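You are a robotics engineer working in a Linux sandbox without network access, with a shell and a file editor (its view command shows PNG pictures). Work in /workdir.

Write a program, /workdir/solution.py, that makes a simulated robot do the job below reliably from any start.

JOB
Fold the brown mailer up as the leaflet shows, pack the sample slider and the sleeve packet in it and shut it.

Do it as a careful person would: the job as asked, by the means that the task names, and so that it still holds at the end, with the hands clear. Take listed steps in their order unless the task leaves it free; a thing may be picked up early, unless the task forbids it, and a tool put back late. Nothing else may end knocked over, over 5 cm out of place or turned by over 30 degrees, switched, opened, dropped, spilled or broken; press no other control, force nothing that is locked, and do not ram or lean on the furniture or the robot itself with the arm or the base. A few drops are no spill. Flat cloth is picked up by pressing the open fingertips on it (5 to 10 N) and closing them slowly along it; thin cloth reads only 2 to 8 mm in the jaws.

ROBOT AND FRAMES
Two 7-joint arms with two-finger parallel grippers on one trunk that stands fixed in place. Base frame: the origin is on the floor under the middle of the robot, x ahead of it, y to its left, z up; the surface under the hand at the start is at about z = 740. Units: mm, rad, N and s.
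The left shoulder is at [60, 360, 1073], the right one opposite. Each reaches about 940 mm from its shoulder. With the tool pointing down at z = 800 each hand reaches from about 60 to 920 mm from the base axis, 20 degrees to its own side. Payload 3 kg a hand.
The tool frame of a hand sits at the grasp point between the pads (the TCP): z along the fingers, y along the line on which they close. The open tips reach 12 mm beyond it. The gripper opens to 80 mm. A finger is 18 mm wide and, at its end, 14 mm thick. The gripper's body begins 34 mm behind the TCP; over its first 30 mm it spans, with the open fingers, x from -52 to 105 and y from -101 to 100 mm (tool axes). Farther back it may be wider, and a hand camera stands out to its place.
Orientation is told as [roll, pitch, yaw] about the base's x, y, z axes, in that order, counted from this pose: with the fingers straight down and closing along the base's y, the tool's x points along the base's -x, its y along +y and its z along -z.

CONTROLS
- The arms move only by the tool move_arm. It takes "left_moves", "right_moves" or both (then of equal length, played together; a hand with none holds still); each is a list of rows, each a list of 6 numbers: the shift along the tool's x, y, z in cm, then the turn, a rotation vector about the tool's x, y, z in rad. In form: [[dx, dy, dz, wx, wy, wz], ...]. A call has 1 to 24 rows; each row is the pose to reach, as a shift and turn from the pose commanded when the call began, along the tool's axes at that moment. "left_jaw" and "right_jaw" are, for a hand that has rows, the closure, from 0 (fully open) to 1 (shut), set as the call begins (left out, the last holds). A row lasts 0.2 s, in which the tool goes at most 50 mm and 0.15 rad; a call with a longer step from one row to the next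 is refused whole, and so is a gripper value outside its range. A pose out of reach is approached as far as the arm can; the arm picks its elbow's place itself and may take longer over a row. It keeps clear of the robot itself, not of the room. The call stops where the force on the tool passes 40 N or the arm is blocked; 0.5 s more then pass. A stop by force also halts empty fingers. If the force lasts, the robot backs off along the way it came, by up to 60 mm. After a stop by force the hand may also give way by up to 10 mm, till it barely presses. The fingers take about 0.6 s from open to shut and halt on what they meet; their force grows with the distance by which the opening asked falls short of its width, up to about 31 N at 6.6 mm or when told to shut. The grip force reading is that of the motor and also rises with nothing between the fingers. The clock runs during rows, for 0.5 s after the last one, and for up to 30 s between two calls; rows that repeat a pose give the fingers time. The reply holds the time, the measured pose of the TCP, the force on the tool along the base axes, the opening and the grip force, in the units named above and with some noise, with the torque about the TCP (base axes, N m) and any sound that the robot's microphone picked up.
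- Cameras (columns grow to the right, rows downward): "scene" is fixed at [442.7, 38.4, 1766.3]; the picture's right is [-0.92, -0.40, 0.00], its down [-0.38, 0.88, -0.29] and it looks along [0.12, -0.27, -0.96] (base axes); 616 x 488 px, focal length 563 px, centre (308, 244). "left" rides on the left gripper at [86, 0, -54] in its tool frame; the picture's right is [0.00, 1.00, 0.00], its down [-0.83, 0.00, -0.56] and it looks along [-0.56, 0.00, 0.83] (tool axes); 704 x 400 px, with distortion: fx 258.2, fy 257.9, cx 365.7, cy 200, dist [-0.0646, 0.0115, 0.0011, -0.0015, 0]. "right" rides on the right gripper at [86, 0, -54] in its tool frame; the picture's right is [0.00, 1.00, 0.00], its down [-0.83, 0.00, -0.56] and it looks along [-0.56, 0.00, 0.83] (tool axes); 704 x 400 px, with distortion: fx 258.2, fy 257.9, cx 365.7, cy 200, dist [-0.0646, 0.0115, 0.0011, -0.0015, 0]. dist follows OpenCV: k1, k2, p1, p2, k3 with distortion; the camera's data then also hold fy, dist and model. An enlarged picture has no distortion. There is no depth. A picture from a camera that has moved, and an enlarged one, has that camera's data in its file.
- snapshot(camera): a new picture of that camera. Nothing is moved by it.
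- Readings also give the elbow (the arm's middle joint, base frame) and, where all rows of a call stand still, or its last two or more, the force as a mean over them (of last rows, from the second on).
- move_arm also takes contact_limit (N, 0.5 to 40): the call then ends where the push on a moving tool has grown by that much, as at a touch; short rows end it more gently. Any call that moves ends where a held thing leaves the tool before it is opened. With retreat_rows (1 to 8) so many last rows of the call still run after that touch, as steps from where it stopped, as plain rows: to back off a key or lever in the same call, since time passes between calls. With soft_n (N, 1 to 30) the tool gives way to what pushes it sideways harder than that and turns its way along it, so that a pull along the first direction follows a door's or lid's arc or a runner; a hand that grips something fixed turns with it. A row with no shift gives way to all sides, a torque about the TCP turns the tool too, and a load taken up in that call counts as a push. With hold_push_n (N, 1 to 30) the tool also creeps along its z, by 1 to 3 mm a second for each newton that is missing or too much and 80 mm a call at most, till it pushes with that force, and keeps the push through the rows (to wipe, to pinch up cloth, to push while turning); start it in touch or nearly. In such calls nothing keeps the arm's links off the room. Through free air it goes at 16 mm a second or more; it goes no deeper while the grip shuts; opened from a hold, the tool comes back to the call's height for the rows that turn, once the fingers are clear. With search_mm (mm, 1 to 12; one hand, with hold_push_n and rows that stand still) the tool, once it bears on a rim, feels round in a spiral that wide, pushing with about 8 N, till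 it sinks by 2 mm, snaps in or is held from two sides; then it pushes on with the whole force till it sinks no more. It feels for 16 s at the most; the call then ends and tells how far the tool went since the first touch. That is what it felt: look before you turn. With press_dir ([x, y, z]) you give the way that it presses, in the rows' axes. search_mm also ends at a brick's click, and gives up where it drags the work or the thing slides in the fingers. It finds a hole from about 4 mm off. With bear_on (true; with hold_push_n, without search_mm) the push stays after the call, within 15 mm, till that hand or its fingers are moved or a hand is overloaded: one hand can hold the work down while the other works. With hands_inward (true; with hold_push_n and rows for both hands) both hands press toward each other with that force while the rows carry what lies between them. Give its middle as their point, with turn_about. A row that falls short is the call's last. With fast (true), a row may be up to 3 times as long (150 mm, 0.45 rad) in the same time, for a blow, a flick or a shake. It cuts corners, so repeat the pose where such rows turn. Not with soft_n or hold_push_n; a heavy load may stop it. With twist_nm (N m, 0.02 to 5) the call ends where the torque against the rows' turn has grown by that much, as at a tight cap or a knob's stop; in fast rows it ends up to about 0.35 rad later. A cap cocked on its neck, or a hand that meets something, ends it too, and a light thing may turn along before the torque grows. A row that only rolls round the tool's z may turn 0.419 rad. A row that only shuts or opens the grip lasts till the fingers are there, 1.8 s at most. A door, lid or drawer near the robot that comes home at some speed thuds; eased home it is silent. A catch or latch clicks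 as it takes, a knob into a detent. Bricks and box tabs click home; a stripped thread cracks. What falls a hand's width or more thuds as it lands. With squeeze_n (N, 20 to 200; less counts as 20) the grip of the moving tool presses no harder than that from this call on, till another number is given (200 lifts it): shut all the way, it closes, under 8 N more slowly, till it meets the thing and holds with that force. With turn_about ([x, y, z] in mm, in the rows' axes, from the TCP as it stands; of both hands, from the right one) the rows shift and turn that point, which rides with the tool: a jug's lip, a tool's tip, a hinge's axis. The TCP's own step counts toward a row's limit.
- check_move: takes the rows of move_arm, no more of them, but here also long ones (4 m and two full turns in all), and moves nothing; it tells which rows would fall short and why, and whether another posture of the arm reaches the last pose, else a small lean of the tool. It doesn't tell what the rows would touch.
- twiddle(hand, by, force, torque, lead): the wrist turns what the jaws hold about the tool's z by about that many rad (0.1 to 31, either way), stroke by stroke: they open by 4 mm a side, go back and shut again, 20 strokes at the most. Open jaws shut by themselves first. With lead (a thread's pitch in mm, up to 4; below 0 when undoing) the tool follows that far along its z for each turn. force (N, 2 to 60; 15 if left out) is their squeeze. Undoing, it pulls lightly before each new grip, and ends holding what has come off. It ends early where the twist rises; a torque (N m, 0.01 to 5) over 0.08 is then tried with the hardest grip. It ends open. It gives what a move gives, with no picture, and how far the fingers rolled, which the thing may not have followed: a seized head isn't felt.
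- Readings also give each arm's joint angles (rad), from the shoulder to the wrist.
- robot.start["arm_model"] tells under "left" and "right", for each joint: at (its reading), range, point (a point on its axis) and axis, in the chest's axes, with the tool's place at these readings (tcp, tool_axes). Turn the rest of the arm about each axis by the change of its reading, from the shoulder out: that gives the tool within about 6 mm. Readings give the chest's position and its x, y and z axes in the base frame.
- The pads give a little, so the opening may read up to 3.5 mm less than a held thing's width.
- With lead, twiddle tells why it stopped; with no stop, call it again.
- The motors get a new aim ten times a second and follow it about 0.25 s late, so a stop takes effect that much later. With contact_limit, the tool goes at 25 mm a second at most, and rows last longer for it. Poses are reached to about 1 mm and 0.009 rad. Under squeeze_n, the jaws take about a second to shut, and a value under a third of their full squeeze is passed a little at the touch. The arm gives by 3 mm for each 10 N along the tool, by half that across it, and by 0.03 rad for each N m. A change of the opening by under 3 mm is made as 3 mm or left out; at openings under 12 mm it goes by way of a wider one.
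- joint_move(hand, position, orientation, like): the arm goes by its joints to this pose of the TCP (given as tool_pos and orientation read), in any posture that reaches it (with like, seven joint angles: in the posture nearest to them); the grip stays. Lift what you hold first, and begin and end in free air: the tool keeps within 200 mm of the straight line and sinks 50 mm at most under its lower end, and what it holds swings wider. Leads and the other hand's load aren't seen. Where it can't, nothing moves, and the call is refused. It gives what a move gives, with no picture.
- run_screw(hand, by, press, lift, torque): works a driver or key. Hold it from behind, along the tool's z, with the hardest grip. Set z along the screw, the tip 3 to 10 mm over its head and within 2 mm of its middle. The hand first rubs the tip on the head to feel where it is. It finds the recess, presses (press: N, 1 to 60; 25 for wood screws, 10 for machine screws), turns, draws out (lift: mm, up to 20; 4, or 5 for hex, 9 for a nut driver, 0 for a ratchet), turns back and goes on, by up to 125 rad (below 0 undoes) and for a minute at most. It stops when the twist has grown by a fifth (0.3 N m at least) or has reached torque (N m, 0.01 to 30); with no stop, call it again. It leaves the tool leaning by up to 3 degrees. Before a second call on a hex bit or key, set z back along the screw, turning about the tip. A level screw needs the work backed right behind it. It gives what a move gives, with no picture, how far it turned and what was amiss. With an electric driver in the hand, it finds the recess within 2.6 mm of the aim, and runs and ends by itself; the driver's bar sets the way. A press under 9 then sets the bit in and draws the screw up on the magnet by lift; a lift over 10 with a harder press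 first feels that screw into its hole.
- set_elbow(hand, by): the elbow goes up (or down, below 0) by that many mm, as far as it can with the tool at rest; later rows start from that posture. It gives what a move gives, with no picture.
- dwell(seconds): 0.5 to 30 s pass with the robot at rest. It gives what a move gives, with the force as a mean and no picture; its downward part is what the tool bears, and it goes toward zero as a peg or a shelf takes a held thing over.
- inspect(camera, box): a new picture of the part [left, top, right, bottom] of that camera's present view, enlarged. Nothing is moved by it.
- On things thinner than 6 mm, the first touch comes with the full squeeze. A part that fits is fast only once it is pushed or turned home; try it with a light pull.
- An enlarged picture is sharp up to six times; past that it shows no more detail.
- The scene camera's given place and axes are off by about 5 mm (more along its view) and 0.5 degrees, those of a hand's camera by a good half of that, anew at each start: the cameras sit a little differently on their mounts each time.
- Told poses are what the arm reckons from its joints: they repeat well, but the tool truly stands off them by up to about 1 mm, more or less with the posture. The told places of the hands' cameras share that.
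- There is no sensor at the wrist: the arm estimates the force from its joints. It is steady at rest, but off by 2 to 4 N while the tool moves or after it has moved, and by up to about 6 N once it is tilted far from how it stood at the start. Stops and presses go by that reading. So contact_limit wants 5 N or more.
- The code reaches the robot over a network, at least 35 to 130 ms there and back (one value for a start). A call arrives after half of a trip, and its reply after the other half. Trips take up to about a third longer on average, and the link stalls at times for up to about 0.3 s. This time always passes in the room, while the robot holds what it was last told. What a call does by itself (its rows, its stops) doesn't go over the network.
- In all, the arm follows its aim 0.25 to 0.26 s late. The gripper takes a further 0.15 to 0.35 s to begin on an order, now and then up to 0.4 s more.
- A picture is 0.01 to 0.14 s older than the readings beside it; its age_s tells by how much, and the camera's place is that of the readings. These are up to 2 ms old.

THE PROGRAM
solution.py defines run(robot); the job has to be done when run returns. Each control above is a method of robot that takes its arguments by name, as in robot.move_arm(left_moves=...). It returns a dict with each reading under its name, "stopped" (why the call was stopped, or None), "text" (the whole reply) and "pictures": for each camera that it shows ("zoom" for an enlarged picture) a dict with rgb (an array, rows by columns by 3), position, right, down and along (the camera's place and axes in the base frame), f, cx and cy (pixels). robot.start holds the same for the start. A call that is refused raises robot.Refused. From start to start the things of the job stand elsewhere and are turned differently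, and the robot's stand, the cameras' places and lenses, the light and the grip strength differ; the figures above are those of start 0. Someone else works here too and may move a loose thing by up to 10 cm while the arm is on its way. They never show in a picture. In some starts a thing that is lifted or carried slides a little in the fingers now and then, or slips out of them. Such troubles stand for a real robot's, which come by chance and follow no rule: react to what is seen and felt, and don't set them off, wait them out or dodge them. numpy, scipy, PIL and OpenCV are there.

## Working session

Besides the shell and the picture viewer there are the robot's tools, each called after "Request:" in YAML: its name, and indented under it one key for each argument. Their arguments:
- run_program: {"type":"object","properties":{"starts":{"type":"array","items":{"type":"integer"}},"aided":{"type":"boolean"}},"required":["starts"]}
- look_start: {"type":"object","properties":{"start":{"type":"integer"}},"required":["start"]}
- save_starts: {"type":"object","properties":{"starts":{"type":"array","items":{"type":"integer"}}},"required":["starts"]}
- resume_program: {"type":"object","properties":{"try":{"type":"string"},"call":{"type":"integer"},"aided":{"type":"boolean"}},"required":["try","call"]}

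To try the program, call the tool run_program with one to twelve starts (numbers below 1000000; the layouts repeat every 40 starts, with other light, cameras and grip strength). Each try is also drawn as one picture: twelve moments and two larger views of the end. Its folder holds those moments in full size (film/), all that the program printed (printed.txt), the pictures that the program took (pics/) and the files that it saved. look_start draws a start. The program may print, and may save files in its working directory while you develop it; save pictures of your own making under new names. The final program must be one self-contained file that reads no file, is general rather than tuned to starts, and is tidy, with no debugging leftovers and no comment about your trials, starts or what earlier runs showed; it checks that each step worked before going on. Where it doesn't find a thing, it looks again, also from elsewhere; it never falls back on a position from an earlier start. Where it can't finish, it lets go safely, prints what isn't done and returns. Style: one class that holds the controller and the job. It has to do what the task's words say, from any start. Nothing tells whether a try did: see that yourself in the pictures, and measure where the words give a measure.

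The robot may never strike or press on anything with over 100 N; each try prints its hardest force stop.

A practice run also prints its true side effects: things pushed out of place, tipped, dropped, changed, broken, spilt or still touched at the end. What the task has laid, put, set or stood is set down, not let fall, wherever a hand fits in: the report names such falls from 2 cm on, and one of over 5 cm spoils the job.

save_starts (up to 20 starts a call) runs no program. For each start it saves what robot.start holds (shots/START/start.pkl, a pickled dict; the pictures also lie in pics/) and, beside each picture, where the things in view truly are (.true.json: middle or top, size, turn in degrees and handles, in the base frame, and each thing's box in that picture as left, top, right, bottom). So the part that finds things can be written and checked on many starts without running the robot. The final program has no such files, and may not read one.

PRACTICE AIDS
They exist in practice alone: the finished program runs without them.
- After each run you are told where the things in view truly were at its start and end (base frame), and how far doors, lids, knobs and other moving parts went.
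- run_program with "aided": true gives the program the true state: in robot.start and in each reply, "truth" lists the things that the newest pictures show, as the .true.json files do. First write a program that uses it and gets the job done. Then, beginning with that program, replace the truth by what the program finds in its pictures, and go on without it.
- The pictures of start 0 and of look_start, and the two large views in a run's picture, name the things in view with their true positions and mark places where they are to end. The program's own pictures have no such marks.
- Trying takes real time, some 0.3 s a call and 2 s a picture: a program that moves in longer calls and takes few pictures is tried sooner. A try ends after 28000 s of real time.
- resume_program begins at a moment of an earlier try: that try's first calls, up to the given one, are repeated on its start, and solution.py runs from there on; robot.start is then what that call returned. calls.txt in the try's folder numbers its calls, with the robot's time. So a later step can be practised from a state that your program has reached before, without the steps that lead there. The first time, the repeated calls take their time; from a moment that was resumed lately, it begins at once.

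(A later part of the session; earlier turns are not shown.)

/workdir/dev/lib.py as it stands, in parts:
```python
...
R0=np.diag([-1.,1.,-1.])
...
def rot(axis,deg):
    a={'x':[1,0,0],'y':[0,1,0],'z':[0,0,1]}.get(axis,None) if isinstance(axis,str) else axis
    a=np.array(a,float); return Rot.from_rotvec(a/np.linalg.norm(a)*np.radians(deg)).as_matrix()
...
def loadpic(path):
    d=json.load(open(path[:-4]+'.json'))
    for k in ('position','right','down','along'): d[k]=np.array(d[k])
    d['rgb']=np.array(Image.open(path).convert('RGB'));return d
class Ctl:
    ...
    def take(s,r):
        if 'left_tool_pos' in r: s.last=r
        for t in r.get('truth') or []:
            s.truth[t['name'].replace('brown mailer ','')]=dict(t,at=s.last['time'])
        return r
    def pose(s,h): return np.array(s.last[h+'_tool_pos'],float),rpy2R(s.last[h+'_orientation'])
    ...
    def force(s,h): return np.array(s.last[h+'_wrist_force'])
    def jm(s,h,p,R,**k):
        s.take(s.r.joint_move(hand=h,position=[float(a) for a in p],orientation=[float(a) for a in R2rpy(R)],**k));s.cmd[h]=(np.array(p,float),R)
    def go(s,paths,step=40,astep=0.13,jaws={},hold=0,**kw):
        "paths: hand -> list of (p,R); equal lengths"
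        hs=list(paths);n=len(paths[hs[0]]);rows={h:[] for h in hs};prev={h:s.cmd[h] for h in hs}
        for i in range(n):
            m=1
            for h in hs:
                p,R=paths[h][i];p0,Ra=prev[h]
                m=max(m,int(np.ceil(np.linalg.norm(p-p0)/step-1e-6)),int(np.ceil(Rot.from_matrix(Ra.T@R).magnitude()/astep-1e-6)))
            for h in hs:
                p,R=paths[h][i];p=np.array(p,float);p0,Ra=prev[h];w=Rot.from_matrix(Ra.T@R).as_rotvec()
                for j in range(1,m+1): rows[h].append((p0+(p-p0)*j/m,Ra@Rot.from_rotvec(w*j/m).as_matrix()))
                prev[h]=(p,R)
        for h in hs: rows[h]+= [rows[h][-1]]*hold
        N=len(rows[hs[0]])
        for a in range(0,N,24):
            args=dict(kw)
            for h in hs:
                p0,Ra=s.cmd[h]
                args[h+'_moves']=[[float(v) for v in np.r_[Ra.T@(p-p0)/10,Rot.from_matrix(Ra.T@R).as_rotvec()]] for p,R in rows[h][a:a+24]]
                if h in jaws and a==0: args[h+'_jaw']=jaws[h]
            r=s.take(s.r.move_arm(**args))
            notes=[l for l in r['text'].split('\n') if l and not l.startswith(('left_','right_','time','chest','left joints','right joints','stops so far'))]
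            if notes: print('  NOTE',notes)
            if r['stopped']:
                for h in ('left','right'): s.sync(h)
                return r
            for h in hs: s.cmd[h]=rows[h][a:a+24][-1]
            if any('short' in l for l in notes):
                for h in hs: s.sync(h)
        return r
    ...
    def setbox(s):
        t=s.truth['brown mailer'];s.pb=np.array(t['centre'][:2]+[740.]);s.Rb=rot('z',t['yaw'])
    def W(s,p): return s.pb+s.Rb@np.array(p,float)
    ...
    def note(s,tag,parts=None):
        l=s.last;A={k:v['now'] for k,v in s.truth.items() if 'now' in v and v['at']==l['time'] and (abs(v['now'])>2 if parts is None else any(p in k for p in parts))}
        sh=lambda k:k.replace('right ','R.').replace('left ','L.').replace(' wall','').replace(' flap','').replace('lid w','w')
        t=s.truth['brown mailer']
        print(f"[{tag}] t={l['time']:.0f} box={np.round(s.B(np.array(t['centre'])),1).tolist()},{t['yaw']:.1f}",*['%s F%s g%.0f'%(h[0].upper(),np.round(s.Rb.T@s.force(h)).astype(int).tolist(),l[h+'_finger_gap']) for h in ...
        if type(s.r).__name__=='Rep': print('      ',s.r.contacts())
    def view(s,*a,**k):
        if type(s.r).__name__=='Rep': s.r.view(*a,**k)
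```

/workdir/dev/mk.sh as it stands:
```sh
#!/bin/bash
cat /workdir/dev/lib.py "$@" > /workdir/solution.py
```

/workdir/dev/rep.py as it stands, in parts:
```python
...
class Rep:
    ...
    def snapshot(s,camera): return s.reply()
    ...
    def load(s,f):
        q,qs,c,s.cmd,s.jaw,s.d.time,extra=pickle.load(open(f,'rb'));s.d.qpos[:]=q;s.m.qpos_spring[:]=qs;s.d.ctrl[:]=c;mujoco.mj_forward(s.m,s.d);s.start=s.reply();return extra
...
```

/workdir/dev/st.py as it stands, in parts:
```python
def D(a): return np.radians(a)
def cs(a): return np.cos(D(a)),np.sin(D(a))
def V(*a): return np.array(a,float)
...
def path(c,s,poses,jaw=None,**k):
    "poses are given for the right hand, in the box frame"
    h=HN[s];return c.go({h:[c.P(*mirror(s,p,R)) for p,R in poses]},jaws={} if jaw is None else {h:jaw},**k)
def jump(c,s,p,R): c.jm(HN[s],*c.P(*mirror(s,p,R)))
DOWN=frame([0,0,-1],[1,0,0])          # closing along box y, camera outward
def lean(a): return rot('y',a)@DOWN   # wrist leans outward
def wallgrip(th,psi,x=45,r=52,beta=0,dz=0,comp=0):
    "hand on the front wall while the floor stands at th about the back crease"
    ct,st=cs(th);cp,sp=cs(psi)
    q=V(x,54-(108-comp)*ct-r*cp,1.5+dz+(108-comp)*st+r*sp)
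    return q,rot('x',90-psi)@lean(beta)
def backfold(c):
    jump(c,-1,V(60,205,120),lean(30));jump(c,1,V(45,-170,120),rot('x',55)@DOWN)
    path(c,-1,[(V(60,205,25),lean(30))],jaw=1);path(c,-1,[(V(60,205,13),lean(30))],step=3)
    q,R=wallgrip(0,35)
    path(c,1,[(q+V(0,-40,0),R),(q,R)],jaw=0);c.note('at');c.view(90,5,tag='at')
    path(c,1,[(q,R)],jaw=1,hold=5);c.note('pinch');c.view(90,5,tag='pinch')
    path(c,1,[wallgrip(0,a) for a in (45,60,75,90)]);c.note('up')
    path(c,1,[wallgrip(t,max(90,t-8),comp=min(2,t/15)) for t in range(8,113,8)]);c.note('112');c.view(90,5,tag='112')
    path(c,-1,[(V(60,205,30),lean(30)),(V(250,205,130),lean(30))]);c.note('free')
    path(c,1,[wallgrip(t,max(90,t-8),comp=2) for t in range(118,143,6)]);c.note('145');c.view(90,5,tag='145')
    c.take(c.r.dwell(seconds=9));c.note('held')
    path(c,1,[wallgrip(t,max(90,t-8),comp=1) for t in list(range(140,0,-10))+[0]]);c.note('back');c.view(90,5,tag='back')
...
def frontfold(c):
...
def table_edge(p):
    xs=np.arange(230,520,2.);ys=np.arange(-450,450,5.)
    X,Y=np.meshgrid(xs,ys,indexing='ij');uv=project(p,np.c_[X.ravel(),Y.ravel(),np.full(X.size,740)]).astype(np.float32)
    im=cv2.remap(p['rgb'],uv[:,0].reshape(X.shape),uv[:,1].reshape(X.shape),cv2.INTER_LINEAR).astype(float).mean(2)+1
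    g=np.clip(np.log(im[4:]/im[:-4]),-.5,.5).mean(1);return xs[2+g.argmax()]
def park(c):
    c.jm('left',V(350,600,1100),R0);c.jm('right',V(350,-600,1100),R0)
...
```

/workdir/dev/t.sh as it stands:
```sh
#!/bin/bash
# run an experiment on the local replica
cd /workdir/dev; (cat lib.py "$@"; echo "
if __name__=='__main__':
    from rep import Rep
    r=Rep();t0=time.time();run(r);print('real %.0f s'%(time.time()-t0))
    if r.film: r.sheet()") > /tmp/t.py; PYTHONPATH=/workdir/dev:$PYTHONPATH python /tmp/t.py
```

Request:
run_program:
  starts: [3]
  aided: true

```text
start 3: the program ran to its end; ended at 72 s after 29 calls; force stops 4, the hardest at 47 N; side effects: sample box left inner is still touched; picture: runs/020_start3/film.png
truly, at the start (base frame, mm): brown mailer middle [489.0, -90.0, 741.0], turned -85.0 degrees; sample slider middle [486.0, 279.0, 749.0], turned 120.0 degrees; brown mailer inside top [493.0, -90.0, 743.0], turned -85.0 degrees; sleeve packet middle [628.0, -354.0, 749.0], turned -131.0 degrees; brown mailer right wall top middle [503.0, -249.0, 741.0], turned to 0.0 degrees (shut 90.0, open 0.0); brown mailer right outer wall middle [500.0, -215.0, 741.0], turned to -0.0 degrees (shut 90.0, open 0.0); brown mailer right inner wall middle [506.0, -283.0, 741.0], turned to 0.0 degrees (shut 90.0, open 0.0); brown mailer right front ear middle [415.0, -210.0, 741.0], turned to -0.0 degrees (shut 90.0, open 0.0); brown mailer left back ear middle [564.0, 30.0, 741.0], turned to 0.0 degrees (shut 90.0, open 0.0); brown mailer left lid wing middle [650.0, 29.0, 741.0], turned to 0.0 degrees (shut 90.0, open 0.0); brown mailer left inner wall middle [473.0, 103.0, 741.0], turned to 0.0 degrees (shut 90.0, open 0.0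); brown mailer left wall top middle [476.0, 69.0, 741.0], turned to 0.0 degrees (shut 90.0, open 0.0); brown mailer right back ear middle [583.0, -196.0, 741.0], turned to 0.0 degrees (shut 90.0, open 0.0); brown mailer left outer wall middle [479.0, 35.0, 741.0], turned to -0.0 degrees (shut 90.0, open 0.0); brown mailer front wall middle [404.0, -97.0, 741.0], turned to 0.0 degrees (shut 90.0, open 0.0); brown mailer back wall middle [575.0, -83.0, 741.0], turned to -0.0 degrees (shut 90.0, open 0.0)
truly, at the end (base frame, mm): brown mailer middle [465.0, -51.0, 742.0], turned -88.0 degrees; sample slider middle [486.0, 279.0, 749.0], turned 120.0 degrees; brown mailer inside top [469.0, -51.0, 743.0], turned -88.0 degrees; sleeve packet middle [628.0, -354.0, 749.0], turned -131.0 degrees; brown mailer left inner wall middle [459.0, 143.0, 741.0], turned to 0.5 degrees (shut 90.0, open 0.0); brown mailer left wall top middle [460.0, 109.0, 741.0], turned to -0.5 degrees (shut 90.0, open 0.0); brown mailer left outer wall middle [461.0, 74.0, 741.0], turned to -0.0 degrees (shut 90.0, open 0.0); brown mailer front wall middle [380.0, -54.0, 742.0], turned to 0.2 degrees (shut 90.0, open 0.0); brown mailer left front ear middle [377.0, 60.0, 742.0], turned to 0.1 degrees (shut 90.0, open 0.0); brown mailer left back ear middle [545.0, 66.0, 742.0], turned to 0.1 degrees (shut 90.0, open 0.0); brown mailer right outer wall middle [469.0, -176.0, 742.0], turned to 0.0 degrees (shut 90.0, open 0.0); brown mailer right front ear middle [385.0, -167.0, 742.0], turned to 0.0 degrees (shut 90.0, open 0.0); brown mailer back wall middle [551.0, -48.0, 742.0], turned to -0.0 degrees (shut 90.0, open 0.0); brown mailer right wall top middle [470.0, -211.0, 742.0], turned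 to -0.0 degrees (shut 90.0, open 0.0); brown mailer right back ear middle [553.0, -162.0, 742.0], turned to 0.0 degrees (shut 90.0, open 0.0); brown mailer right inner wall middle [472.0, -245.0, 742.0], turned to -0.0 degrees (shut 90.0, open 0.0)
truly, parts that move: brown mailer right wall top turns from 90 (shut) to 0 (open) degrees: 0 at the start, 0 to 0 on the way, -0 at the end; brown mailer right outer wall turns from 90 (shut) to 0 (open) degrees: -0 at the start, -0 to 0.1 on the way, 0 at the end; brown mailer right inner wall turns from 90 (shut) to 0 (open) degrees: 0 at the start, 0 to 0 on the way, -0 at the end; brown mailer right front ear turns from 90 (shut) to 0 (open) degrees: -0 at the start, -0 to -0 on the way, 0 at the end; brown mailer left back ear turns from 90 (shut) to 0 (open) degrees: 0 at the start, 0 to 0.1 on the way, 0.1 at the end; brown mailer left lid wing turns from 90 (shut) to 0 (open) degrees: 0 at the start, 0 to 0.1 on the way, 0.1 at the end; brown mailer left inner wall turns from 90 (shut) to 0 (open) degrees: 0 at the start, 0 to 0.5 on the way, 0.5 at the end; brown mailer left wall top turns from 90 (shut) to 0 (open) degrees: 0 at the start, -0.5 to 0 on the way, -0.5 at the end
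edge 336.0
[press] t=9 box=[0.0, 0.0, 1.0],-85.0 L F[0, 1, -1] g80 R F[1, -1, 13] g80 
  NOTE ['stopped in row 12 (right hand): the force on the tool passed its limit at 40 N (the readings are from after the stop); the commanded pose is now the measured one']
[dragged] t=12 box=[-42.8, -30.4, 2.0],-88.0 L F[-1, -2, 0] g80 R F[0, 1, 2] g80 
[455. -50. 740.] -88.0
  NOTE ['stopped in row 4 (right hand): the force on the tool passed its limit at 40 N (the readings are from after the stop); the commanded pose is now the measured one']
[at] t=24 box=[0.0, 1.0, 1.0],-88.0 L F[2, -3, 2] g0 R F[-2, 0, -2] g80 
  NOTE ['stopped in row 3 (right hand): the force on the tool passed its limit at 47 N (the readings are from after the stop); the commanded pose is now the measured one']
[pinch] t=25 box=[0.1, 3.0, 1.0],-88.0 L F[2, -1, 0] g0 R F[6, -4, 30] g16 
  NOTE ['stopped in row 4 (right hand): the force on the tool passed its limit at 44 N (the readings are from after the stop); the commanded pose is now the measured one']
[up] t=26 box=[1.2, 7.0, 2.0],-88.0 L F[1, -3, 0] g0 R F[1, 0, 3] g49 
[112] t=31 box=[1.3, 10.0, 2.0],-88.0 L F[-1, -4, 5] g0 R F[0, 0, 1] g55 
[free] t=33 box=[1.3, 10.0, 2.0],-88.0 L F[1, -3, 0] g0 R F[0, 1, 1] g55 
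[145] t=35 box=[1.3, 10.0, 2.0],-88.0 L F[2, -3, 1] g0 R F[-1, 2, 3] g55 
[held] t=44 box=[1.3, 10.0, 2.0],-88.0 L F[2, -3, 1] g0 R F[-1, 2, 3] g55 
[back] t=49 box=[1.3, 10.0, 2.0],-88.0 L F[1, -2, 0] g0 R F[0, 0, 2] g55 
[hold] t=53 box=[0.0, 0.0, 2.0],-88.0 L F[-2, -6, 16] g80 R F[0, 1, 0] g55 
[let go] t=56 box=[0.0, 0.0, 2.0],-88.0 L F[-2, -5, 15] g80 R F[-1, 1, 1] g48 
[before] t=58 box=[0.0, 0.0, 2.0],-88.0 L F[-1, -5, 16] g80 R F[0, -2, 0] g80 
[over] t=61 box=[0.0, 0.0, 2.0],-88.0 L F[-2, -5, 16] g80 R F[0, 1, 1] g80 
[off] t=72 box=[0.0, 0.0, 2.0],-88.0 L F[-1, -3, 15] g80 R F[-1, 1, -1] g80
```

```bash
cd /workdir; cat > dev/e5.py <<'EOF'
def run(robot):
    c=Ctl(robot)
    for depth,step,jaw in ((1.5,10,0),(1.5,25,0),(2.5,4,0),(2.5,10,0),(2.5,25,0),(4,4,0),(4,10,0),(4,25,0),(2.5,10,1),(4,10,1)):
        c.setbox();y0=c.truth['brown mailer']['yaw']
        a=c.pb+V(0,0,15.3-depth);out=[]
        c.go({'right':[(a+V(0,0,12),R0)]},jaws={'right':jaw},hold=3);c.go({'right':[(a,R0)]},step=3,hold=1);F=c.force('right')[2]
        for dp,dy in ((V(30,90,0),0),(V(0,0,0),0),(V(0,0,0),30),(V(0,0,0),0)):
            n=0
            while n<6:
                r=c.go({'right':[(a+dp,rot('z',dy)@R0)]},step=step,astep=step*0.006)
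                if not r['stopped']: break
                n+=1
            t=c.truth['brown mailer'];out.append((n,np.round(np.array(t['centre'][:2])-a[:2]-dp[:2]).tolist(),t['yaw']-y0-dy))
        print(depth,step,jaw,F,out)
        c.go({'right':[(a+V(0,0,12),R0)]})
EOF
sed -i "s/if notes: print('  NOTE',notes)/if notes: print('  NOTE',[n.replace('(the readings are from after the stop); the commanded pose is now the measured one','').replace('the force on the tool passed its limit ','') for n in notes])/" dev/lib.py
dev/mk.sh dev/st.py dev/e5.py
```

```text
(no output)
```

Request:
resume_program:
  try: "runs/020_start3"
  call: 4
  aided: true

```text
start 3: the program ran to its end; ended at 181 s after 105 calls; force stops 37, the hardest at 40 N; side effects: none; picture: runs/021_start3/film.png
truly, at the start (base frame, mm): brown mailer middle [489.0, -90.0, 741.0], turned -85.0 degrees; sample slider middle [486.0, 279.0, 749.0], turned 120.0 degrees; brown mailer inside top [493.0, -90.0, 743.0], turned -85.0 degrees; sleeve packet middle [628.0, -354.0, 749.0], turned -131.0 degrees; brown mailer right wall top middle [503.0, -249.0, 741.0], turned to 0.0 degrees (shut 90.0, open 0.0); brown mailer right outer wall middle [500.0, -215.0, 741.0], turned to -0.0 degrees (shut 90.0, open 0.0); brown mailer right inner wall middle [506.0, -283.0, 741.0], turned to 0.0 degrees (shut 90.0, open 0.0); brown mailer right front ear middle [415.0, -210.0, 741.0], turned to -0.0 degrees (shut 90.0, open 0.0); brown mailer left back ear middle [564.0, 30.0, 741.0], turned to 0.0 degrees (shut 90.0, open 0.0); brown mailer left lid wing middle [650.0, 29.0, 741.0], turned to 0.0 degrees (shut 90.0, open 0.0); brown mailer left inner wall middle [473.0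, 103.0, 741.0], turned to 0.0 degrees (shut 90.0, open 0.0); brown mailer left wall top middle [476.0, 69.0, 741.0], turned to 0.0 degrees (shut 90.0, open 0.0); brown mailer right back ear middle [583.0, -196.0, 741.0], turned to 0.0 degrees (shut 90.0, open 0.0); brown mailer left outer wall middle [479.0, 35.0, 741.0], turned to -0.0 degrees (shut 90.0, open 0.0); brown mailer front wall middle [404.0, -97.0, 741.0], turned to 0.0 degrees (shut 90.0, open 0.0); brown mailer back wall middle [575.0, -83.0, 741.0], turned to -0.0 degrees (shut 90.0, open 0.0)
truly, at the end (base frame, mm): brown mailer middle [477.0, -154.0, 742.0], turned -74.0 degrees; sample slider middle [486.0, 279.0, 749.0], turned 120.0 degrees; brown mailer inside top [481.0, -153.0, 743.0], turned -74.0 degrees; sleeve packet middle [628.0, -354.0, 749.0], turned -131.0 degrees; brown mailer back wall middle [560.0, -131.0, 741.0], turned to 0.0 degrees (shut 90.0, open 0.0); brown mailer front wall middle [395.0, -178.0, 742.0], turned to 0.5 degrees (shut 90.0, open 0.0); brown mailer left outer wall middle [443.0, -34.0, 742.0], turned to 0.0 degrees (shut 90.0, open 0.0); brown mailer left back ear middle [527.0, -22.0, 742.0], turned to 0.4 degrees (shut 90.0, open 0.0); brown mailer left front ear middle [365.0, -68.0, 742.0], turned to 0.3 degrees (shut 90.0, open 0.0); brown mailer right outer wall middle [512.0, -275.0, 742.0], turned to 0.0 degrees (shut 90.0, open 0.0); brown mailer left wall top middle [434.0, -1.0, 742.0], turned to 0.0 degrees (shut 90.0, open 0.0); brown mailer right back ear middle [589.0, -241.0, 742.0], turned to 0.4 degrees (shut 90.0, open 0.0); brown mailer right front ear middle [428.0, -287.0, 742.0], turned to 0.0 degrees (shut 90.0, open 0.0); brown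 mailer lid middle [640.0, -108.0, 741.0], turned to -0.0 degrees (shut 90.0, open 0.0); brown mailer right wall top middle [521.0, -308.0, 742.0], turned to 0.0 degrees (shut 90.0, open 0.0); brown mailer left inner wall middle [424.0, 32.0, 742.0], turned to 0.0 degrees (shut 90.0, open 0.0)
truly, parts that move: brown mailer right wall top turns from 90 (shut) to 0 (open) degrees: 0 at the start, 0 to 0 on the way, 0 at the end; brown mailer right outer wall turns from 90 (shut) to 0 (open) degrees: -0 at the start, -0 to 0.2 on the way, 0 at the end; brown mailer right inner wall turns from 90 (shut) to 0 (open) degrees: 0 at the start, 0 to 0 on the way, 0 at the end; brown mailer right front ear turns from 90 (shut) to 0 (open) degrees: -0 at the start, -0 to -0 on the way, 0 at the end; brown mailer left back ear turns from 90 (shut) to 0 (open) degrees: 0 at the start, 0 to 0.4 on the way, 0.4 at the end; brown mailer left lid wing turns from 90 (shut) to 0 (open) degrees: 0 at the start, 0 to 0.2 on the way, 0.2 at the end; brown mailer left inner wall turns from 90 (shut) to 0 (open) degrees: 0 at the start, 0 to 0.1 on the way, 0 at the end; brown mailer left wall top turns from 90 (shut) to 0 (open) degrees: 0 at the start, 0 to 0.2 on the way, 0 at the end
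0, -13.0], 1.0), (0, [0.0, -14.0], -26.0), (0, [-1.0, -13.0], 1.0)]
  NOTE ['stopped in row 4 (right hand): at 40 N ']
  NOTE ['stopped in row 4 (right hand): at 40 N ']
  NOTE ['stopped in row 4 (right hand): at 40 N ']
  NOTE ['stopped in row 4 (right hand): at 40 N ']
2.5 10 0 7.8 [(4, [-21.0, -68.0], -1.0), (0, [-2.0, -18.0], 2.0), (0, [-3.0, -19.0], -25.0), (0, [-4.0, -18.0], 2.0)]
  NOTE ['stopped in row 3 (right hand): at 40 N ']
  NOTE ['stopped in row 3 (right hand): at 40 N ']
  NOTE ['stopped in row 2 (right hand): at 40 N ']
  NOTE ['stopped in row 4 (right hand): at 40 N ']
2.5 25 0 8.9 [(3, [-18.0, -64.0], -1.0), (0, [3.0, -4.0], 0.0), (0, [-1.0, -6.0], -27.0), (1, [-2.0, -5.0], 1.0)]
  NOTE ['stopped in row 3 (right hand): at 40 N ']
4 4 0 12.6 [(1, [-16.0, -60.0], -2.0), (0, [-1.0, -13.0], 1.0), (0, [1.0, -14.0], -25.0), (0, [0.0, -13.0], 2.0)]
  NOTE ['stopped in row 2 (right hand): at 40 N ']
  NOTE ['stopped in row 10 (right hand): at 40 N ']
  NOTE ['stopped in row 2 (right hand): at 40 N ']
  NOTE ['stopped in row 2 (right hand): at 40 N ']
4 10 0 11.8 [(3, [-17.0, -56.0], -2.0), (0, [3.0, -1.0], -1.0), (0, [2.0, -2.0], -27.0), (1, [1.0, -1.0], 1.0)]
  NOTE ['stopped in row 2 (right hand): at 40 N ']
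  NOTE ['stopped in row 4 (right hand): at 40 N ']
  NOTE ['stopped in row 2 (right hand): at 40 N ']
  NOTE ['stopped in row 2 (right hand): at 40 N ']
  NOTE ['stopped in row 3 (right hand): at 40 N ']
  NOTE ['stopped in row 4 (right hand): at 40 N ']
  NOTE ['stopped in row 4 (right hand): at 40 N ']
  NOTE ['stopped in row 4 (right hand): at 40 N ']
4 25 0 13.2 [(4, [-15.0, -50.0], -2.0), (2, [8.0, 17.0], -1.0), (1, [3.0, 15.0], -28.0), (1, [0.0, 15.0], 0.0)]
  NOTE ['stopped in row 1 (right hand): at 40 N ']
  NOTE ['stopped in row 4 (right hand): at 40 N ']
  NOTE ['stopped in row 6 (right hand): at 40 N ']
  NOTE ['stopped in row 4 (right hand): at 40 N ']
  NOTE ['stopped in row 2 (right hand): at 40 N ']
2.5 10 1 6.2 [(4, [-19.0, -60.0], -2.0), (0, [1.0, -9.0], 1.0), (0, [2.0, -10.0], -29.0), (0, [2.0, -9.0], 1.0)]
  NOTE ['stopped in row 2 (right hand): at 40 N ']
  NOTE ['stopped in row 3 (right hand): at 40 N ']
  NOTE ['stopped in row 3 (right hand): at 40 N ']
  NOTE ['stopped in row 2 (right hand): at 40 N ']
  NOTE ['stopped in row 3 (right hand): at 40 N ']
  NOTE ['stopped in row 3 (right hand): at 40 N ']
4 10 1 11.7 [(6, [-27.0, -85.0], 0.0), (0, [-4.0, -18.0], 2.0), (0, [-3.0, -19.0], -28.0), (0, [-4.0, -18.0], 2.0)]
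```

```bash
cd /workdir; head -12 runs/021_start3/printed.txt; python - <<'EOF'
import sys;sys.path.insert(0,'/workdir/dev')
from lib import *
exec(open('/workdir/dev/st.py').read())
import glob
out=[]
for k in range(40):
    xe=table_edge(loadpic(glob.glob(f'/workdir/shots/{k}/pics/*scene.png')[0]))
    T={}
    for t in glob.glob(f'/workdir/shots/{k}/pics/*.true.json'):
        d=json.load(open(t));d=d if isinstance(d,list) else d.get('things',d)
        for e in d:T[e['name']]=e
    B=T.get('brown mailer');S=T.get('sample slider');Q=T.get('sleeve packet')
    f=lambda e:f"{e['centre'][0]-xe:.0f},{e['centre'][1]:.0f}" if e else '?'
    out.append(f"{k}: e{xe:.0f} b {f(B)},{B['yaw'] if B else 0:.0f} s {f(S)} p {f(Q)}")
print('\n'.join(' | '.join(out[i:i+3]) for i in range(0,40,3)))
EOF
```

```text
  NOTE ['stopped in row 8 (right hand): at 40 N ']
  NOTE ['stopped in row 3 (right hand): at 40 N ']
1.5 10 0 6.4 [(2, [-21.0, -65.0], -2.0), (0, [3.0, 1.0], 0.0), (0, [2.0, 1.0], -28.0), (0, [0.0, 1.0], 0.0)]
  NOTE ['stopped in row 2 (right hand): at 40 N ']
  NOTE ['stopped in row 3 (right hand): at 40 N ']
1.5 25 0 6.1 [(2, [-22.0, -71.0], -1.0), (0, [2.0, 0.0], 0.0), (0, [-1.0, -2.0], -27.0), (0, [-4.0, -2.0], 1.0)]
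  NOTE ['stopped in row 2 (right hand): at 40 N ']
2.5 4 0 9.5 [(1, [-19.0, -64.0], -2.0), (0, [-1.0, -13.0], 1.0), (0, [0.0, -14.0], -26.0), (0, [-1.0, -13.0], 1.0)]
  NOTE ['stopped in row 4 (right hand): at 40 N ']
  NOTE ['stopped in row 4 (right hand): at 40 N ']
  NOTE ['stopped in row 4 (right hand): at 40 N ']
  NOTE ['stopped in row 4 (right hand): at 40 N ']
0: e378 b 207,-96,-168 s 219,146 p 143,-442 | 1: e344 b 215,3,-170 s 152,214 p 141,-307 | 2: e342 b 213,36,-158 s 216,264 p 290,-302
3: e334 b 155,-90,-85 s 152,279 p 294,-354 | 4: e446 b 192,-115,-117 s 227,302 p 303,-396 | 5: e292 b 207,80,-94 s 249,364 p 342,-273
6: e344 b 152,14,90 s 287,370 p 330,-159 | 7: e296 b 109,11,-106 s 327,380 p 131,-248 | 8: e436 b 144,9,-116 s 141,348 p 208,-448
9: e382 b 141,-105,-82 s 353,148 p 348,-462 | 10: e396 b 182,-39,147 s 214,168 p 98,-410 | 11: e350 b 182,-90,-38 s 104,284 p 358,-349
12: e380 b 203,60,70 s 348,445 p 205,-235 | 13: e340 b 130,-22,-70 s 243,310 p 74,-359 | 14: e346 b 135,-49,-125 s 106,288 p 263,-337
15: e426 b 147,-17,-125 s 293,275 p 112,-444 | 16: e504 b 173,22,56 s 334,354 p 102,-300 | 17: e386 b 155,48,-121 s 366,159 p 302,-312
18: e338 b 191,9,-117 s 168,357 p 176,-287 | 19: e388 b 113,-9,-67 s 316,226 p 175,-329 | 20: e350 b 176,55,51 s 354,323 p 141,-214
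21: e298 b 131,-72,-116 s 360,209 p 161,-354 | 22: e340 b 132,-113,-117 s 249,154 p 186,-429 | 23: e292 b 180,43,-62 s 311,332 p 117,-205
24: e298 b 161,-36,-96 s 56,345 p 327,-344 | 25: e436 b 187,-51,177 s 83,128 p 274,-425 | 26: e340 b 154,-28,-77 s 231,285 p 341,-280
27: e332 b 158,-129,-93 s 311,282 p 105,-466 | 28: e326 b 194,-102,-78 s 136,168 p 155,-377 | 29: e348 b 193,-106,-61 s 178,282 p 323,-377
30: e388 b 237,-62,-146 s 308,232 p 77,-323 | 31: e336 b 198,-55,52 s 166,412 p 376,-256 | 32: e292 b 181,-6,-79 s 295,191 p 286,-285
33: e402 b 178,-64,-65 s 137,181 p 225,-508 | 34: e382 b 185,-36,-87 s 138,292 p 118,-381 | 35: e356 b 131,-76,-109 s 304,336 p 248,-437
36: e284 b 137,-101,-59 s 206,164 p 265,-454 | 37: e436 b 142,25,-78 s 309,424 p 251,-331 | 38: e438 b 181,68,43 s 215,378 p 339,-148
39: e290 b 117,-61,-103 s 147,263 p 226,-312
```

```bash
cd /workdir; cat >> dev/st.py <<'EOF'
def wrap(a): return (a+180)%360-180
def touch(c,spots,R=R0,top=755.3):
    "press both closed hands down on the given spots; returns measured heights"
    c.go({h:[(V(*p,top+8),R)] for h,p in spots.items()},jaws={h:1 for h in spots})
    c.go({h:[(V(*p,top-3.5),R)] for h,p in spots.items()},step=4,hold=1)
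    z={h:c.pose(h)[0][2] for h in spots};print('touch',z,[c.force(h).tolist() for h in spots])
    c.go({h:[(V(*p,top+12),R)] for h,p in spots.items()});return z
def notch(p,yaw,sx,sy,gap):
    Rz=rot('z',yaw);half=lambda n:8.9*abs(n[0])+13*abs(n[1])
    return (V(*p,0)+Rz@V(sx*(139.6+gap+half(Rz[:,0])),sy*(55.5+gap+half(Rz[:,1])),0))[:2]
def cage(c,goal,turn):
    for _ in range(4):
        c.setbox();p0=c.pb[:2];y0=c.truth['brown mailer']['yaw']
        left=wrap(-90-y0)
        if abs(left)>100 and left*turn<0: left+=360*turn
        if abs(left)<2 and np.linalg.norm(p0-goal)<5: return
        best=None
        for sx in(1,-1):
            for sy in(1,-1):
                lam=wrap(y0+np.degrees(np.arctan2(sy*66,sx*150))+90)
                if abs(lam)>78: continue
                d=np.clip(lam+left,-78,78)-lam
                k=(round(abs(left-d)),max(abs(lam),abs(lam+d)))
                if best is None or k<best[0]: best=(k,sx,sy,d)
        _,sx,sy,d=best;p1=p0+(goal-p0)*(d/left if abs(left)>20 else 1);print('stroke',sx,sy,d,p1)
        S={'right':(sx,sy),'left':(-sx,-sy)}
        on={h:c.W([s[0]*145,0,0])[:2] for h,s in S.items()}
        out={h:notch(p0,y0,*s,12) for h,s in S.items()}
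        on={h:(c.W([s[0]*120,0,0])[:2]) for h,s in S.items()}
        for h in S: c.jm(h,V(*out[h],860),R0)
        z={h:752.3 for h in S}
        c.go({h:[(V(*out[h],762),R0)] for h in S},jaws={h:1 for h in S})
        c.go({h:[(V(*out[h],749.5),R0)] for h in S},step=4,hold=1)
        print('touch',[(c.pose(h)[0][2],c.force(h)[2]) for h in S])
        z={h:c.pose(h)[0][2] if c.pose(h)[0][2]>751 else 752.3 for h in S}
        dz={h:1.3 for h in S}
        def to(pts,**k):
            r=c.go({h:[(V(*q[h],z[h]+dz[h]),R0) for q in pts] for h in S},**k)
            e={h:c.pose(h)[0][2]-z[h] for h in S};print('   ',[round(v,1) for v in e.values()],[round(v,1) for v in dz.values()],end='')
            for h in S: dz[h]+=0.8*(1.3-e[h])
        to([out]);to([out])
        to([{h:notch(p0,y0,*s,1) for h,s in S.items()}],step=4)
        n=int(np.ceil((abs(D(d))*165+np.linalg.norm(p1-p0))/40))
        for i in range(n):
            to([{h:notch(p0+(p1-p0)*t,y0+d*t,*s,1) for h,s in S.items()} for t in (i+np.arange(1,5)/4)/n])
        c.go({h:[(V(*notch(p1,y0+d,*s,5),765),R0),(V(*notch(p1,y0+d,*s,5),860),R0)] for h,s in S.items()})
        t=c.truth['brown mailer'];print('\nerr',np.array(t['centre'][:2])-p1,wrap(t['yaw']-y0-d))
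EOF
cat > dev/e4.py <<'EOF'
def run(robot):
    c=Ctl(robot);park(c);xe=table_edge(c.take(robot.snapshot(camera='scene'))['pictures']['scene']);print('edge',xe)
    cage(c,V(xe+76,0),-1)
    c.setbox();c.jm('left',V(350,600,1100),R0)
    for x,z in((0,755.3),(270,752.3)):
        a=c.W([x,0,0]);a[2]=z-4
        c.go({'right':[(a+V(0,0,100),R0),(a+V(0,0,12),R0)]});c.go({'right':[(a,R0)]},step=3,hold=1)
        for i in (1,2,3):
            c.go({'right':[(a+V(0,-8*i,0),R0)]},step=2,hold=0);print(c.force('right'),np.round(c.pose('right')[0]-c.cmd['right'][0],1))
        c.go({'right':[(a+V(0,-24,100),R0)]})
EOF
dev/mk.sh dev/st.py dev/e4.py
```

```text
(no output)
```

Request:
run_program:
  starts: [6]
  aided: true

```text
start 6: the program crashed; ended at 30 s after 21 calls; force stops 0; side effects: none; picture: runs/022_start6/film.png
truly, at the start (base frame, mm): brown mailer middle [496.0, 14.0, 741.0], turned 90.0 degrees; sample slider middle [631.0, 370.0, 749.0], turned -123.0 degrees; brown mailer inside top [492.0, 14.0, 743.0], turned 90.0 degrees; sleeve packet middle [674.0, -159.0, 749.0], turned -146.0 degrees; brown mailer left front ear middle [580.0, -100.0, 741.0], turned to -0.0 degrees (shut 90.0, open 0.0); brown mailer left wall top middle [496.0, -146.0, 741.0], turned to 0.0 degrees (shut 90.0, open 0.0); brown mailer left inner wall middle [496.0, -180.0, 741.0], turned to 0.0 degrees (shut 90.0, open 0.0); brown mailer left outer wall middle [496.0, -111.0, 741.0], turned to -0.0 degrees (shut 90.0, open 0.0); brown mailer front wall middle [581.0, 14.0, 741.0], turned to 0.0 degrees (shut 90.0, open 0.0); brown mailer left back ear middle [412.0, -100.0, 741.0], turned to 0.0 degrees (shut 90.0, open 0.0); brown mailer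 right inner wall middle [496.0, 208.0, 741.0], turned to 0.0 degrees (shut 90.0, open 0.0); brown mailer right wall top middle [496.0, 174.0, 741.0], turned to 0.0 degrees (shut 90.0, open 0.0); brown mailer right front ear middle [580.0, 128.0, 741.0], turned to -0.0 degrees (shut 90.0, open 0.0); brown mailer right outer wall middle [496.0, 139.0, 741.0], turned to -0.0 degrees (shut 90.0, open 0.0); brown mailer back wall middle [410.0, 14.0, 741.0], turned to -0.0 degrees (shut 90.0, open 0.0); brown mailer right back ear middle [412.0, 128.0, 741.0], turned to -0.0 degrees (shut 90.0, open 0.0)
truly, at the end (base frame, mm): brown mailer middle [455.0, 6.0, 742.0], turned -12.0 degrees; sample slider middle [631.0, 370.0, 749.0], turned -123.0 degrees; brown mailer inside top [455.0, 10.0, 743.0], turned -12.0 degrees; sleeve packet middle [674.0, -159.0, 749.0], turned -146.0 degrees; brown mailer left front ear middle [326.0, -54.0, 742.0], turned to 0.0 degrees (shut 90.0, open 0.0); brown mailer right back ear middle [583.0, 65.0, 742.0], turned to 0.1 degrees (shut 90.0, open 0.0); brown mailer right wall top middle [611.0, -26.0, 742.0], turned to 0.1 degrees (shut 90.0, open 0.0); brown mailer left wall top middle [298.0, 38.0, 741.0], turned to 0.1 degrees (shut 90.0, open 0.0); brown mailer left outer wall middle [332.0, 31.0, 742.0], turned to -0.4 degrees (shut 90.0, open 0.0); brown mailer right outer wall middle [577.0, -19.0, 742.0], turned to 0.0 degrees (shut 90.0, open 0.0); brown mailer right inner wall middle [645.0, -33.0, 742.0], turned to 0.0 degrees (shut 90.0, open 0.0); brown mailer left inner wall middle [264.0, 45.0, 741.0], turned to 0.0 degrees (shut 90.0, open 0.0); brown mailer right lid wing middle [592.0, 151.0, 742.0], turned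 to 0.1 degrees (shut 90.0, open 0.0); brown mailer front wall middle [437.0, -78.0, 742.0], turned to 0.1 degrees (shut 90.0, open 0.0); brown mailer back wall middle [472.0, 90.0, 742.0], turned to -0.0 degrees (shut 90.0, open 0.0); brown mailer right front ear middle [549.0, -99.0, 742.0], turned to 0.1 degrees (shut 90.0, open 0.0)
truly, parts that move: brown mailer left front ear turns from 90 (shut) to 0 (open) degrees: -0 at the start, -0 to 0.1 on the way, 0 at the end; brown mailer left wall top turns from 90 (shut) to 0 (open) degrees: 0 at the start, 0 to 0.1 on the way, 0.1 at the end; brown mailer left inner wall turns from 90 (shut) to 0 (open) degrees: 0 at the start, 0 to 0 on the way, 0 at the end; brown mailer left outer wall turns from 90 (shut) to 0 (open) degrees: -0 at the start, -0.4 to -0 on the way, -0.4 at the end; brown mailer front wall turns from 90 (shut) to 0 (open) degrees: 0 at the start, 0 to 0.1 on the way, 0.1 at the end; brown mailer left back ear turns from 90 (shut) to 0 (open) degrees: 0 at the start, 0 to 0 on the way, 0 at the end; brown mailer right inner wall turns from 90 (shut) to 0 (open) degrees: 0 at the start, 0 to 0 on the way, 0 at the end; brown mailer right wall top turns from 90 (shut) to 0 (open) degrees: 0 at the start, 0 to 0.1 on the way, 0.1 at the end
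edge 348.0
stroke -1 -1 -101.74949449286675 [455.3002022    6.08615043]
touch [(np.float64(752.0), np.float64(3.3)), (np.float64(752.1), np.float64(9.7))]
    [np.float64(0.8), np.float64(1.0)] [1.3, 1.3]    [np.float64(1.9), np.float64(1.0)] [np.float64(1.7), np.float64(1.5)]    [np.float64(1.8), np.float64(1.4)] [np.float64(1.2), np.float64(1.8)]    [np.float64(0.7), np.float64(1.2)] [np.float64(0.8), np.float64(1.7)]    [np.float64(1.2), np.float64(1.8)] [np.float64(1.3), np.float64(1.8)]    [np.float64(1.5), np.float64(1.4)] [np.float64(1.4), np.float64(1.4)]    [np.float64(1.4), np.float64(1.5)] [np.float64(1.2), np.float64(1.3)]    [np.float64(1.3), np.float64(1.3)] [np.float64(1.1), np.float64(1.1)]    [np.float64(0.9), np.float64(0.9)] [np.float64(1.1), np.float64(1.1)]    [np.float64(1.6), np.float64(1.4)] [np.float64(1.5), np.float64(1.5)]    [np.float64(0.8), np.float64(0.4)] [np.float64(1.2), np.float64(1.4)]    [np.float64(1.2), np.float64(1.8)] [np.float64(1.6), np.float64(2.1)]
err [-0.3002022  -0.08615043] -0.2505055071332549
stroke 1 -1 -78.0 [424.   0.]
Traceback (most recent call last):
  File "solution.py", line 195, in run
    cage(c,V(xe+76,0),-1)
    ~~~~^^^^^^^^^^^^^^^^^
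  File "solution.py", line 175, in cage
    for h in S: c.jm(h,V(*out[h],860),R0)
                ~~~~^^^^^^^^^^^^^^^^^^^^^
  File "solution.py", line 38, in jm
    s.take(s.r.joint_move(hand=h,position=[float(a) for a in p],orientation=[float(a) for a in R2rpy(R)],**k));s.cmd[h]=(np.array(p,float),R)
           ~~~~~~~~~~~~~~^^^^^^^^^^^^^^^^^^^^^^^^^^^^^^^^^^^^^^^^^^^^^^^^^^^^^^^^^^^^^^^^^^^^^^^^^^^^^^^^^^^^
Refused: it found no way there; nothing moved
```

```bash
cd /workdir; python - <<'EOF'
s=open('/workdir/dev/st.py').read()
s=s.replace("        for h in S: c.jm(h,V(*out[h],860),R0)\n","        c.go({h:[(V(p0[0],p0[1]+(250 if h=='left' else -250),880),R0),(V(*out[h],860),R0)] for h in S})\n")
s=s.replace(";print('   ',[round(v,1) for v in e.values()],[round(v,1) for v in dz.values()],end='')",";print(' %.1f/%.1f'%tuple(e.values()),end='')")
s=s.replace("[(c.pose(h)[0][2],c.force(h)[2]) for h in S]","['%.1f %.0f'%(c.pose(h)[0][2],c.force(h)[2]) for h in S]")
open('/workdir/dev/st.py','w').write(s)
EOF
cat > dev/e4.py <<'EOF'
def run(robot):
    c=Ctl(robot);xe=344
    cage(c,V(xe+76,0),-1)
    c.setbox();c.jm('left',V(400,400,1000),R0)
    backfold(c);c.setbox();frontfold(c)
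EOF
dev/mk.sh dev/st.py dev/e4.py
```

```text
(no output)
```

Request:
resume_program:
  try: "runs/022_start6"
  call: 20
  aided: true

```text
start 6: the program ran to its end; ended at 123 s after 45 calls; force stops 1, the hardest at 40 N; side effects: sample box left inner is still touched; picture: runs/023_start6/film.png
truly, at the start (base frame, mm): brown mailer middle [496.0, 14.0, 741.0], turned 90.0 degrees; sample slider middle [631.0, 370.0, 749.0], turned -123.0 degrees; brown mailer inside top [492.0, 14.0, 743.0], turned 90.0 degrees; sleeve packet middle [674.0, -159.0, 749.0], turned -146.0 degrees; brown mailer left front ear middle [580.0, -100.0, 741.0], turned to -0.0 degrees (shut 90.0, open 0.0); brown mailer left wall top middle [496.0, -146.0, 741.0], turned to 0.0 degrees (shut 90.0, open 0.0); brown mailer left inner wall middle [496.0, -180.0, 741.0], turned to 0.0 degrees (shut 90.0, open 0.0); brown mailer left outer wall middle [496.0, -111.0, 741.0], turned to -0.0 degrees (shut 90.0, open 0.0); brown mailer front wall middle [581.0, 14.0, 741.0], turned to 0.0 degrees (shut 90.0, open 0.0); brown mailer left back ear middle [412.0, -100.0, 741.0], turned to 0.0 degrees (shut 90.0, open 0.0); brown mailer right inner wall middle [496.0, 208.0, 741.0], turned to 0.0 degrees (shut 90.0, open 0.0); brown mailer right wall top middle [496.0, 174.0, 741.0], turned to 0.0 degrees (shut 90.0, open 0.0); brown mailer right front ear middle [580.0, 128.0, 741.0], turned to -0.0 degrees (shut 90.0, open 0.0); brown mailer right outer wall middle [496.0, 139.0, 741.0], turned to -0.0 degrees (shut 90.0, open 0.0); brown mailer back wall middle [410.0, 14.0, 741.0], turned to -0.0 degrees (shut 90.0, open 0.0); brown mailer right back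 ear middle [412.0, 128.0, 741.0], turned to -0.0 degrees (shut 90.0, open 0.0)
truly, at the end (base frame, mm): brown mailer middle [433.0, 0.0, 742.0], turned -89.0 degrees; sample slider middle [631.0, 370.0, 749.0], turned -123.0 degrees; brown mailer inside top [437.0, 0.0, 743.0], turned -89.0 degrees; sleeve packet middle [674.0, -159.0, 749.0], turned -146.0 degrees; brown mailer left inner wall middle [428.0, 194.0, 741.0], turned to 0.6 degrees (shut 90.0, open 0.0); brown mailer left wall top middle [429.0, 160.0, 741.0], turned to -0.6 degrees (shut 90.0, open 0.0); brown mailer left outer wall middle [430.0, 125.0, 741.0], turned to -0.0 degrees (shut 90.0, open 0.0); brown mailer front wall middle [347.0, -2.0, 742.0], turned to 0.0 degrees (shut 90.0, open 0.0); brown mailer left back ear middle [514.0, 115.0, 742.0], turned to 1.1 degrees (shut 90.0, open 0.0); brown mailer left front ear middle [346.0, 112.0, 742.0], turned to 0.1 degrees (shut 90.0, open 0.0); brown mailer right outer wall middle [435.0, -125.0, 742.0], turned to 0.0 degrees (shut 90.0, open 0.0); brown mailer right front ear middle [351.0, -116.0, 742.0], turned to 0.9 degrees (shut 90.0, open 0.0); brown mailer back wall middle [518.0, 2.0, 742.0], turned to -0.0 degrees (shut 90.0, open 0.0); brown mailer right wall top middle [436.0, -160.0, 742.0], turned to 0.0 degrees (shut 90.0, open 0.0); brown mailer right back ear middle [519.0, -112.0, 742.0], turned to 0.4 degrees (shut 90.0, open 0.0); brown mailer right inner wall middle [437.0, -194.0, 742.0], turned to -0.0 degrees (shut 90.0, open 0.0)
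truly, parts that move: brown mailer left front ear turns from 90 (shut) to 0 (open) degrees: -0 at the start, -0 to 0.1 on the way, 0.1 at the end; brown mailer left wall top turns from 90 (shut) to 0 (open) degrees: 0 at the start, -0.6 to 0.3 on the way, -0.6 at the end; brown mailer left inner wall turns from 90 (shut) to 0 (open) degrees: 0 at the start, 0 to 0.6 on the way, 0.6 at the end; brown mailer left outer wall turns from 90 (shut) to 0 (open) degrees: -0 at the start, -0.4 to -0 on the way, -0 at the end; brown mailer front wall turns from 90 (shut) to 0 (open) degrees: 0 at the start, 0 to 0.1 on the way, 0 at the end; brown mailer left back ear turns from 90 (shut) to 0 (open) degrees: 0 at the start, 0 to 1.2 on the way, 1.1 at the end; brown mailer right inner wall turns from 90 (shut) to 0 (open) degrees: 0 at the start, 0 to 0 on the way, -0 at the end; brown mailer right wall top turns from 90 (shut) to 0 (open) degrees: 0 at the start, 0 to 0.1 on the way, 0 at the end
stroke 1 -1 -78.0 [420.   0.]
  NOTE ['stopped in row 5 (right hand): at 40 N ']
touch ['752.2 -2', '753.2 1']
 1.1/0.7 1.1/0.7 1.4/1.6 1.9/1.5 1.3/1.8 0.7/0.8 1.5/1.1 1.1/2.0 2.0/1.9 0.9/2.0
err [ 2. 14.] 9.0
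stroke 1 -1 -9.0 [420.   0.]
touch ['752.1 9', '752.3 11']
 0.9/0.8 1.0/1.0 1.4/1.7 1.6/1.3 1.5/0.8
err [1. 1.] 0.0
  NOTE ["right hand out of reach, approached as far as the arm can: row 3 (row 3: the arm would meet the robot's body; short by 17.0 mm and 0.0 rad)"]
[at] t=73 box=[0.0, 0.0, 2.0],-90.0 L F[-1, -4, 15] g0 R F[0, 1, -2] g80 
[pinch] t=75 box=[1.0, 13.0, 2.0],-89.0 L F[-1, 2, 11] g0 R F[0, 2, -3] g0 
[up] t=78 box=[1.0, 12.0, 2.0],-89.0 L F[-1, 1, 11] g0 R F[-2, -1, -1] g0 
[112] t=82 box=[1.0, 12.0, 2.0],-89.0 L F[-1, 1, 12] g0 R F[-1, 0, -1] g0 
[free] t=84 box=[1.0, 11.0, 2.0],-89.0 L F[1, 1, 0] g0 R F[-1, 0, -1] g0 
[145] t=85 box=[1.0, 11.0, 2.0],-89.0 L F[0, 0, 0] g0 R F[-1, 2, -1] g0 
[held] t=95 box=[1.0, 11.0, 2.0],-89.0 L F[0, 0, 0] g0 R F[-1, 2, 0] g0 
[back] t=99 box=[1.0, 11.0, 2.0],-89.0 L F[0, 1, 0] g0 R F[-1, 0, -1] g0 
[hold] t=104 box=[0.0, 0.0, 2.0],-89.0 L F[-2, -5, 22] g80 R F[0, 0, -1] g0 
[let go] t=106 box=[0.0, 0.0, 2.0],-89.0 L F[-2, -4, 21] g80 R F[-1, 2, -1] g48 
[before] t=109 box=[0.0, 0.0, 2.0],-89.0 L F[-2, -4, 22] g80 R F[1, 0, -1] g80 
[over] t=112 box=[0.0, 0.0, 2.0],-89.0 L F[-3, -5, 23] g80 R F[0, 0, -1] g80 
[off] t=123 box=[0.0, 1.0, 2.0],-89.0 L F[-1, -3, 20] g80 R F[0, 1, -1] g80
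```

```bash
cd /workdir; python - <<'EOF'
s=open('/workdir/dev/st.py').read()
a=s.index("    jump(c,-1,V(60,205,120)");b=s.index("    path(c,1,[wallgrip(t,max(90,t-8),comp=min")
s=s[:a]+'''    R=rot('x',35)@DOWN
    def edge(a,r=62.3):
        ca,sa=cs(a);return V(45,-54-r*ca-1.5*sa,1.5+r*sa-1.5*ca)-R@V(0,40,4),R
    jump(c,-1,V(75,30,120),lean(20));jump(c,1,edge(0,75)[0]+V(0,0,70),R)
    path(c,-1,[(V(75,30,27),lean(20))],jaw=1);path(c,-1,[(V(75,30,12.5),lean(20))],step=3)
    path(c,1,[edge(0,75),edge(-8,75),edge(-8)],jaw=0);c.note('at');c.view(90,5,tag='at')
    path(c,1,[edge(a) for a in range(0,57,8)],step=8);c.note('lifted');c.view(90,5,tag='lifted')
    path(c,1,[wallgrip(0,55)],step=10);c.note('in')
    path(c,1,[wallgrip(0,55)],jaw=1,hold=5);c.note('pinch');c.view(90,5,tag='pinch')
    path(c,-1,[(V(75,30,35),lean(20)),(V(60,205,35),lean(30)),(V(60,205,27),lean(30))]);path(c,-1,[(V(60,205,13),lean(30))],step=3)
    path(c,1,[wallgrip(0,a) for a in (65,78,90)]);c.note('up')
'''+s[b:]
a=s.index("        c.go({h:[(V(*out[h],749.5)");b=s.index("        dz={h:1.3")
s=s[:a]+s[b:]
open('/workdir/dev/st.py','w').write(s)
EOF
cat > dev/e5.py <<'EOF'
def run(robot):
    c=Ctl(robot);c.setbox();backfold(c);c.setbox();frontfold(c)
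EOF
dev/t.sh st.py e5.py | head -14; cat runs/023_start6/calls.txt | sed -n 36,50p
```

```text
[at] t=7 box=[0.0, -0.0, 1.5],-90.0 L F[0, 0, 13] g-0 R F[0, 0, 0] g80 
       L.tipa|floor 6.5, L.tipb|floor 6.6
[lifted] t=10 box=[0.1, 0.2, 1.5],-89.9 L F[0, 0, 13] g-0 R F[1, -1, -1] g80 front=55
       L.tipa|floor 7.1, L.tipb|floor 7.1, R.tipa|front 2.0
[in] t=12 box=[0.1, 0.2, 1.5],-89.8 L F[0, 0, 13] g-0 R F[0, 0, 0] g80 front=25
       L.tipa|floor 7.9, L.tipb|floor 6.9, R.tipa|front 1.8
[pinch] t=14 box=[0.2, 0.3, 1.5],-89.8 L F[0, 0, 13] g-0 R F[0, -1, 1] g3 front=55
       L.tipa|floor 6.5, L.tipb|floor 6.9, R.tipa|front 31.0, R.tipb|front 31.1
[up] t=19 box=[0.2, 0.4, 1.5],-89.8 L F[0, 0, 13] g-0 R F[0, 0, 2] g3 front=90
       L.tipb|floor 0.3, R.tipa|front 30.9, R.tipb|front 31.5, L.tipa|lid 6.4, L.tipb|lid 6.7
[112] t=22 box=[0.1, 74.1, 52.6],-89.7 L F[0, 0, 13] g-0 R F[-1, 2, 11] g3 front=-7 back=110
       R.tipa|front 34.0, R.tipb|front 30.9, L.tipa|lid 6.5, L.tipb|lid 7.1
[free] t=24 box=[0.1, 74.5, 52.4],-89.7 L F[0, 0, 0] g-0 R F[-1, 2, 11] g3 front=-7 back=110 L.front ear=-6
       R.tipa|front 32.5, R.tipb|front 30.7, L.tipa|lid 1.7, L.tipb|lid 1.8, L.palm|L.front ear 2.0
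36 53.1 s move_arm
37 54.7 s move_arm
38 55.5 s move_arm
39 56.4 s move_arm
40 57.7 s move_arm
41 59.1 s move_arm
42 60.5 s move_arm
43 62.0 s move_arm
44 64.0 s joint_move
45 66.8 s joint_move
46 69.4 s joint_move
47 70.6 s move_arm
48 72.0 s move_arm
49 73.2 s move_arm
50 75.2 s move_arm
```

```bash
cd /workdir; sed -i 's/\[(V(60,205,30),lean(30)),(V(250,205,130),lean(30))\]/[(V(60,207,22),lean(30)),(V(70,222,30),lean(30)),(V(250,222,110),lean(30))]/' dev/st.py; dev/mk.sh dev/st.py dev/e5.py
```

```text
(no output)
```

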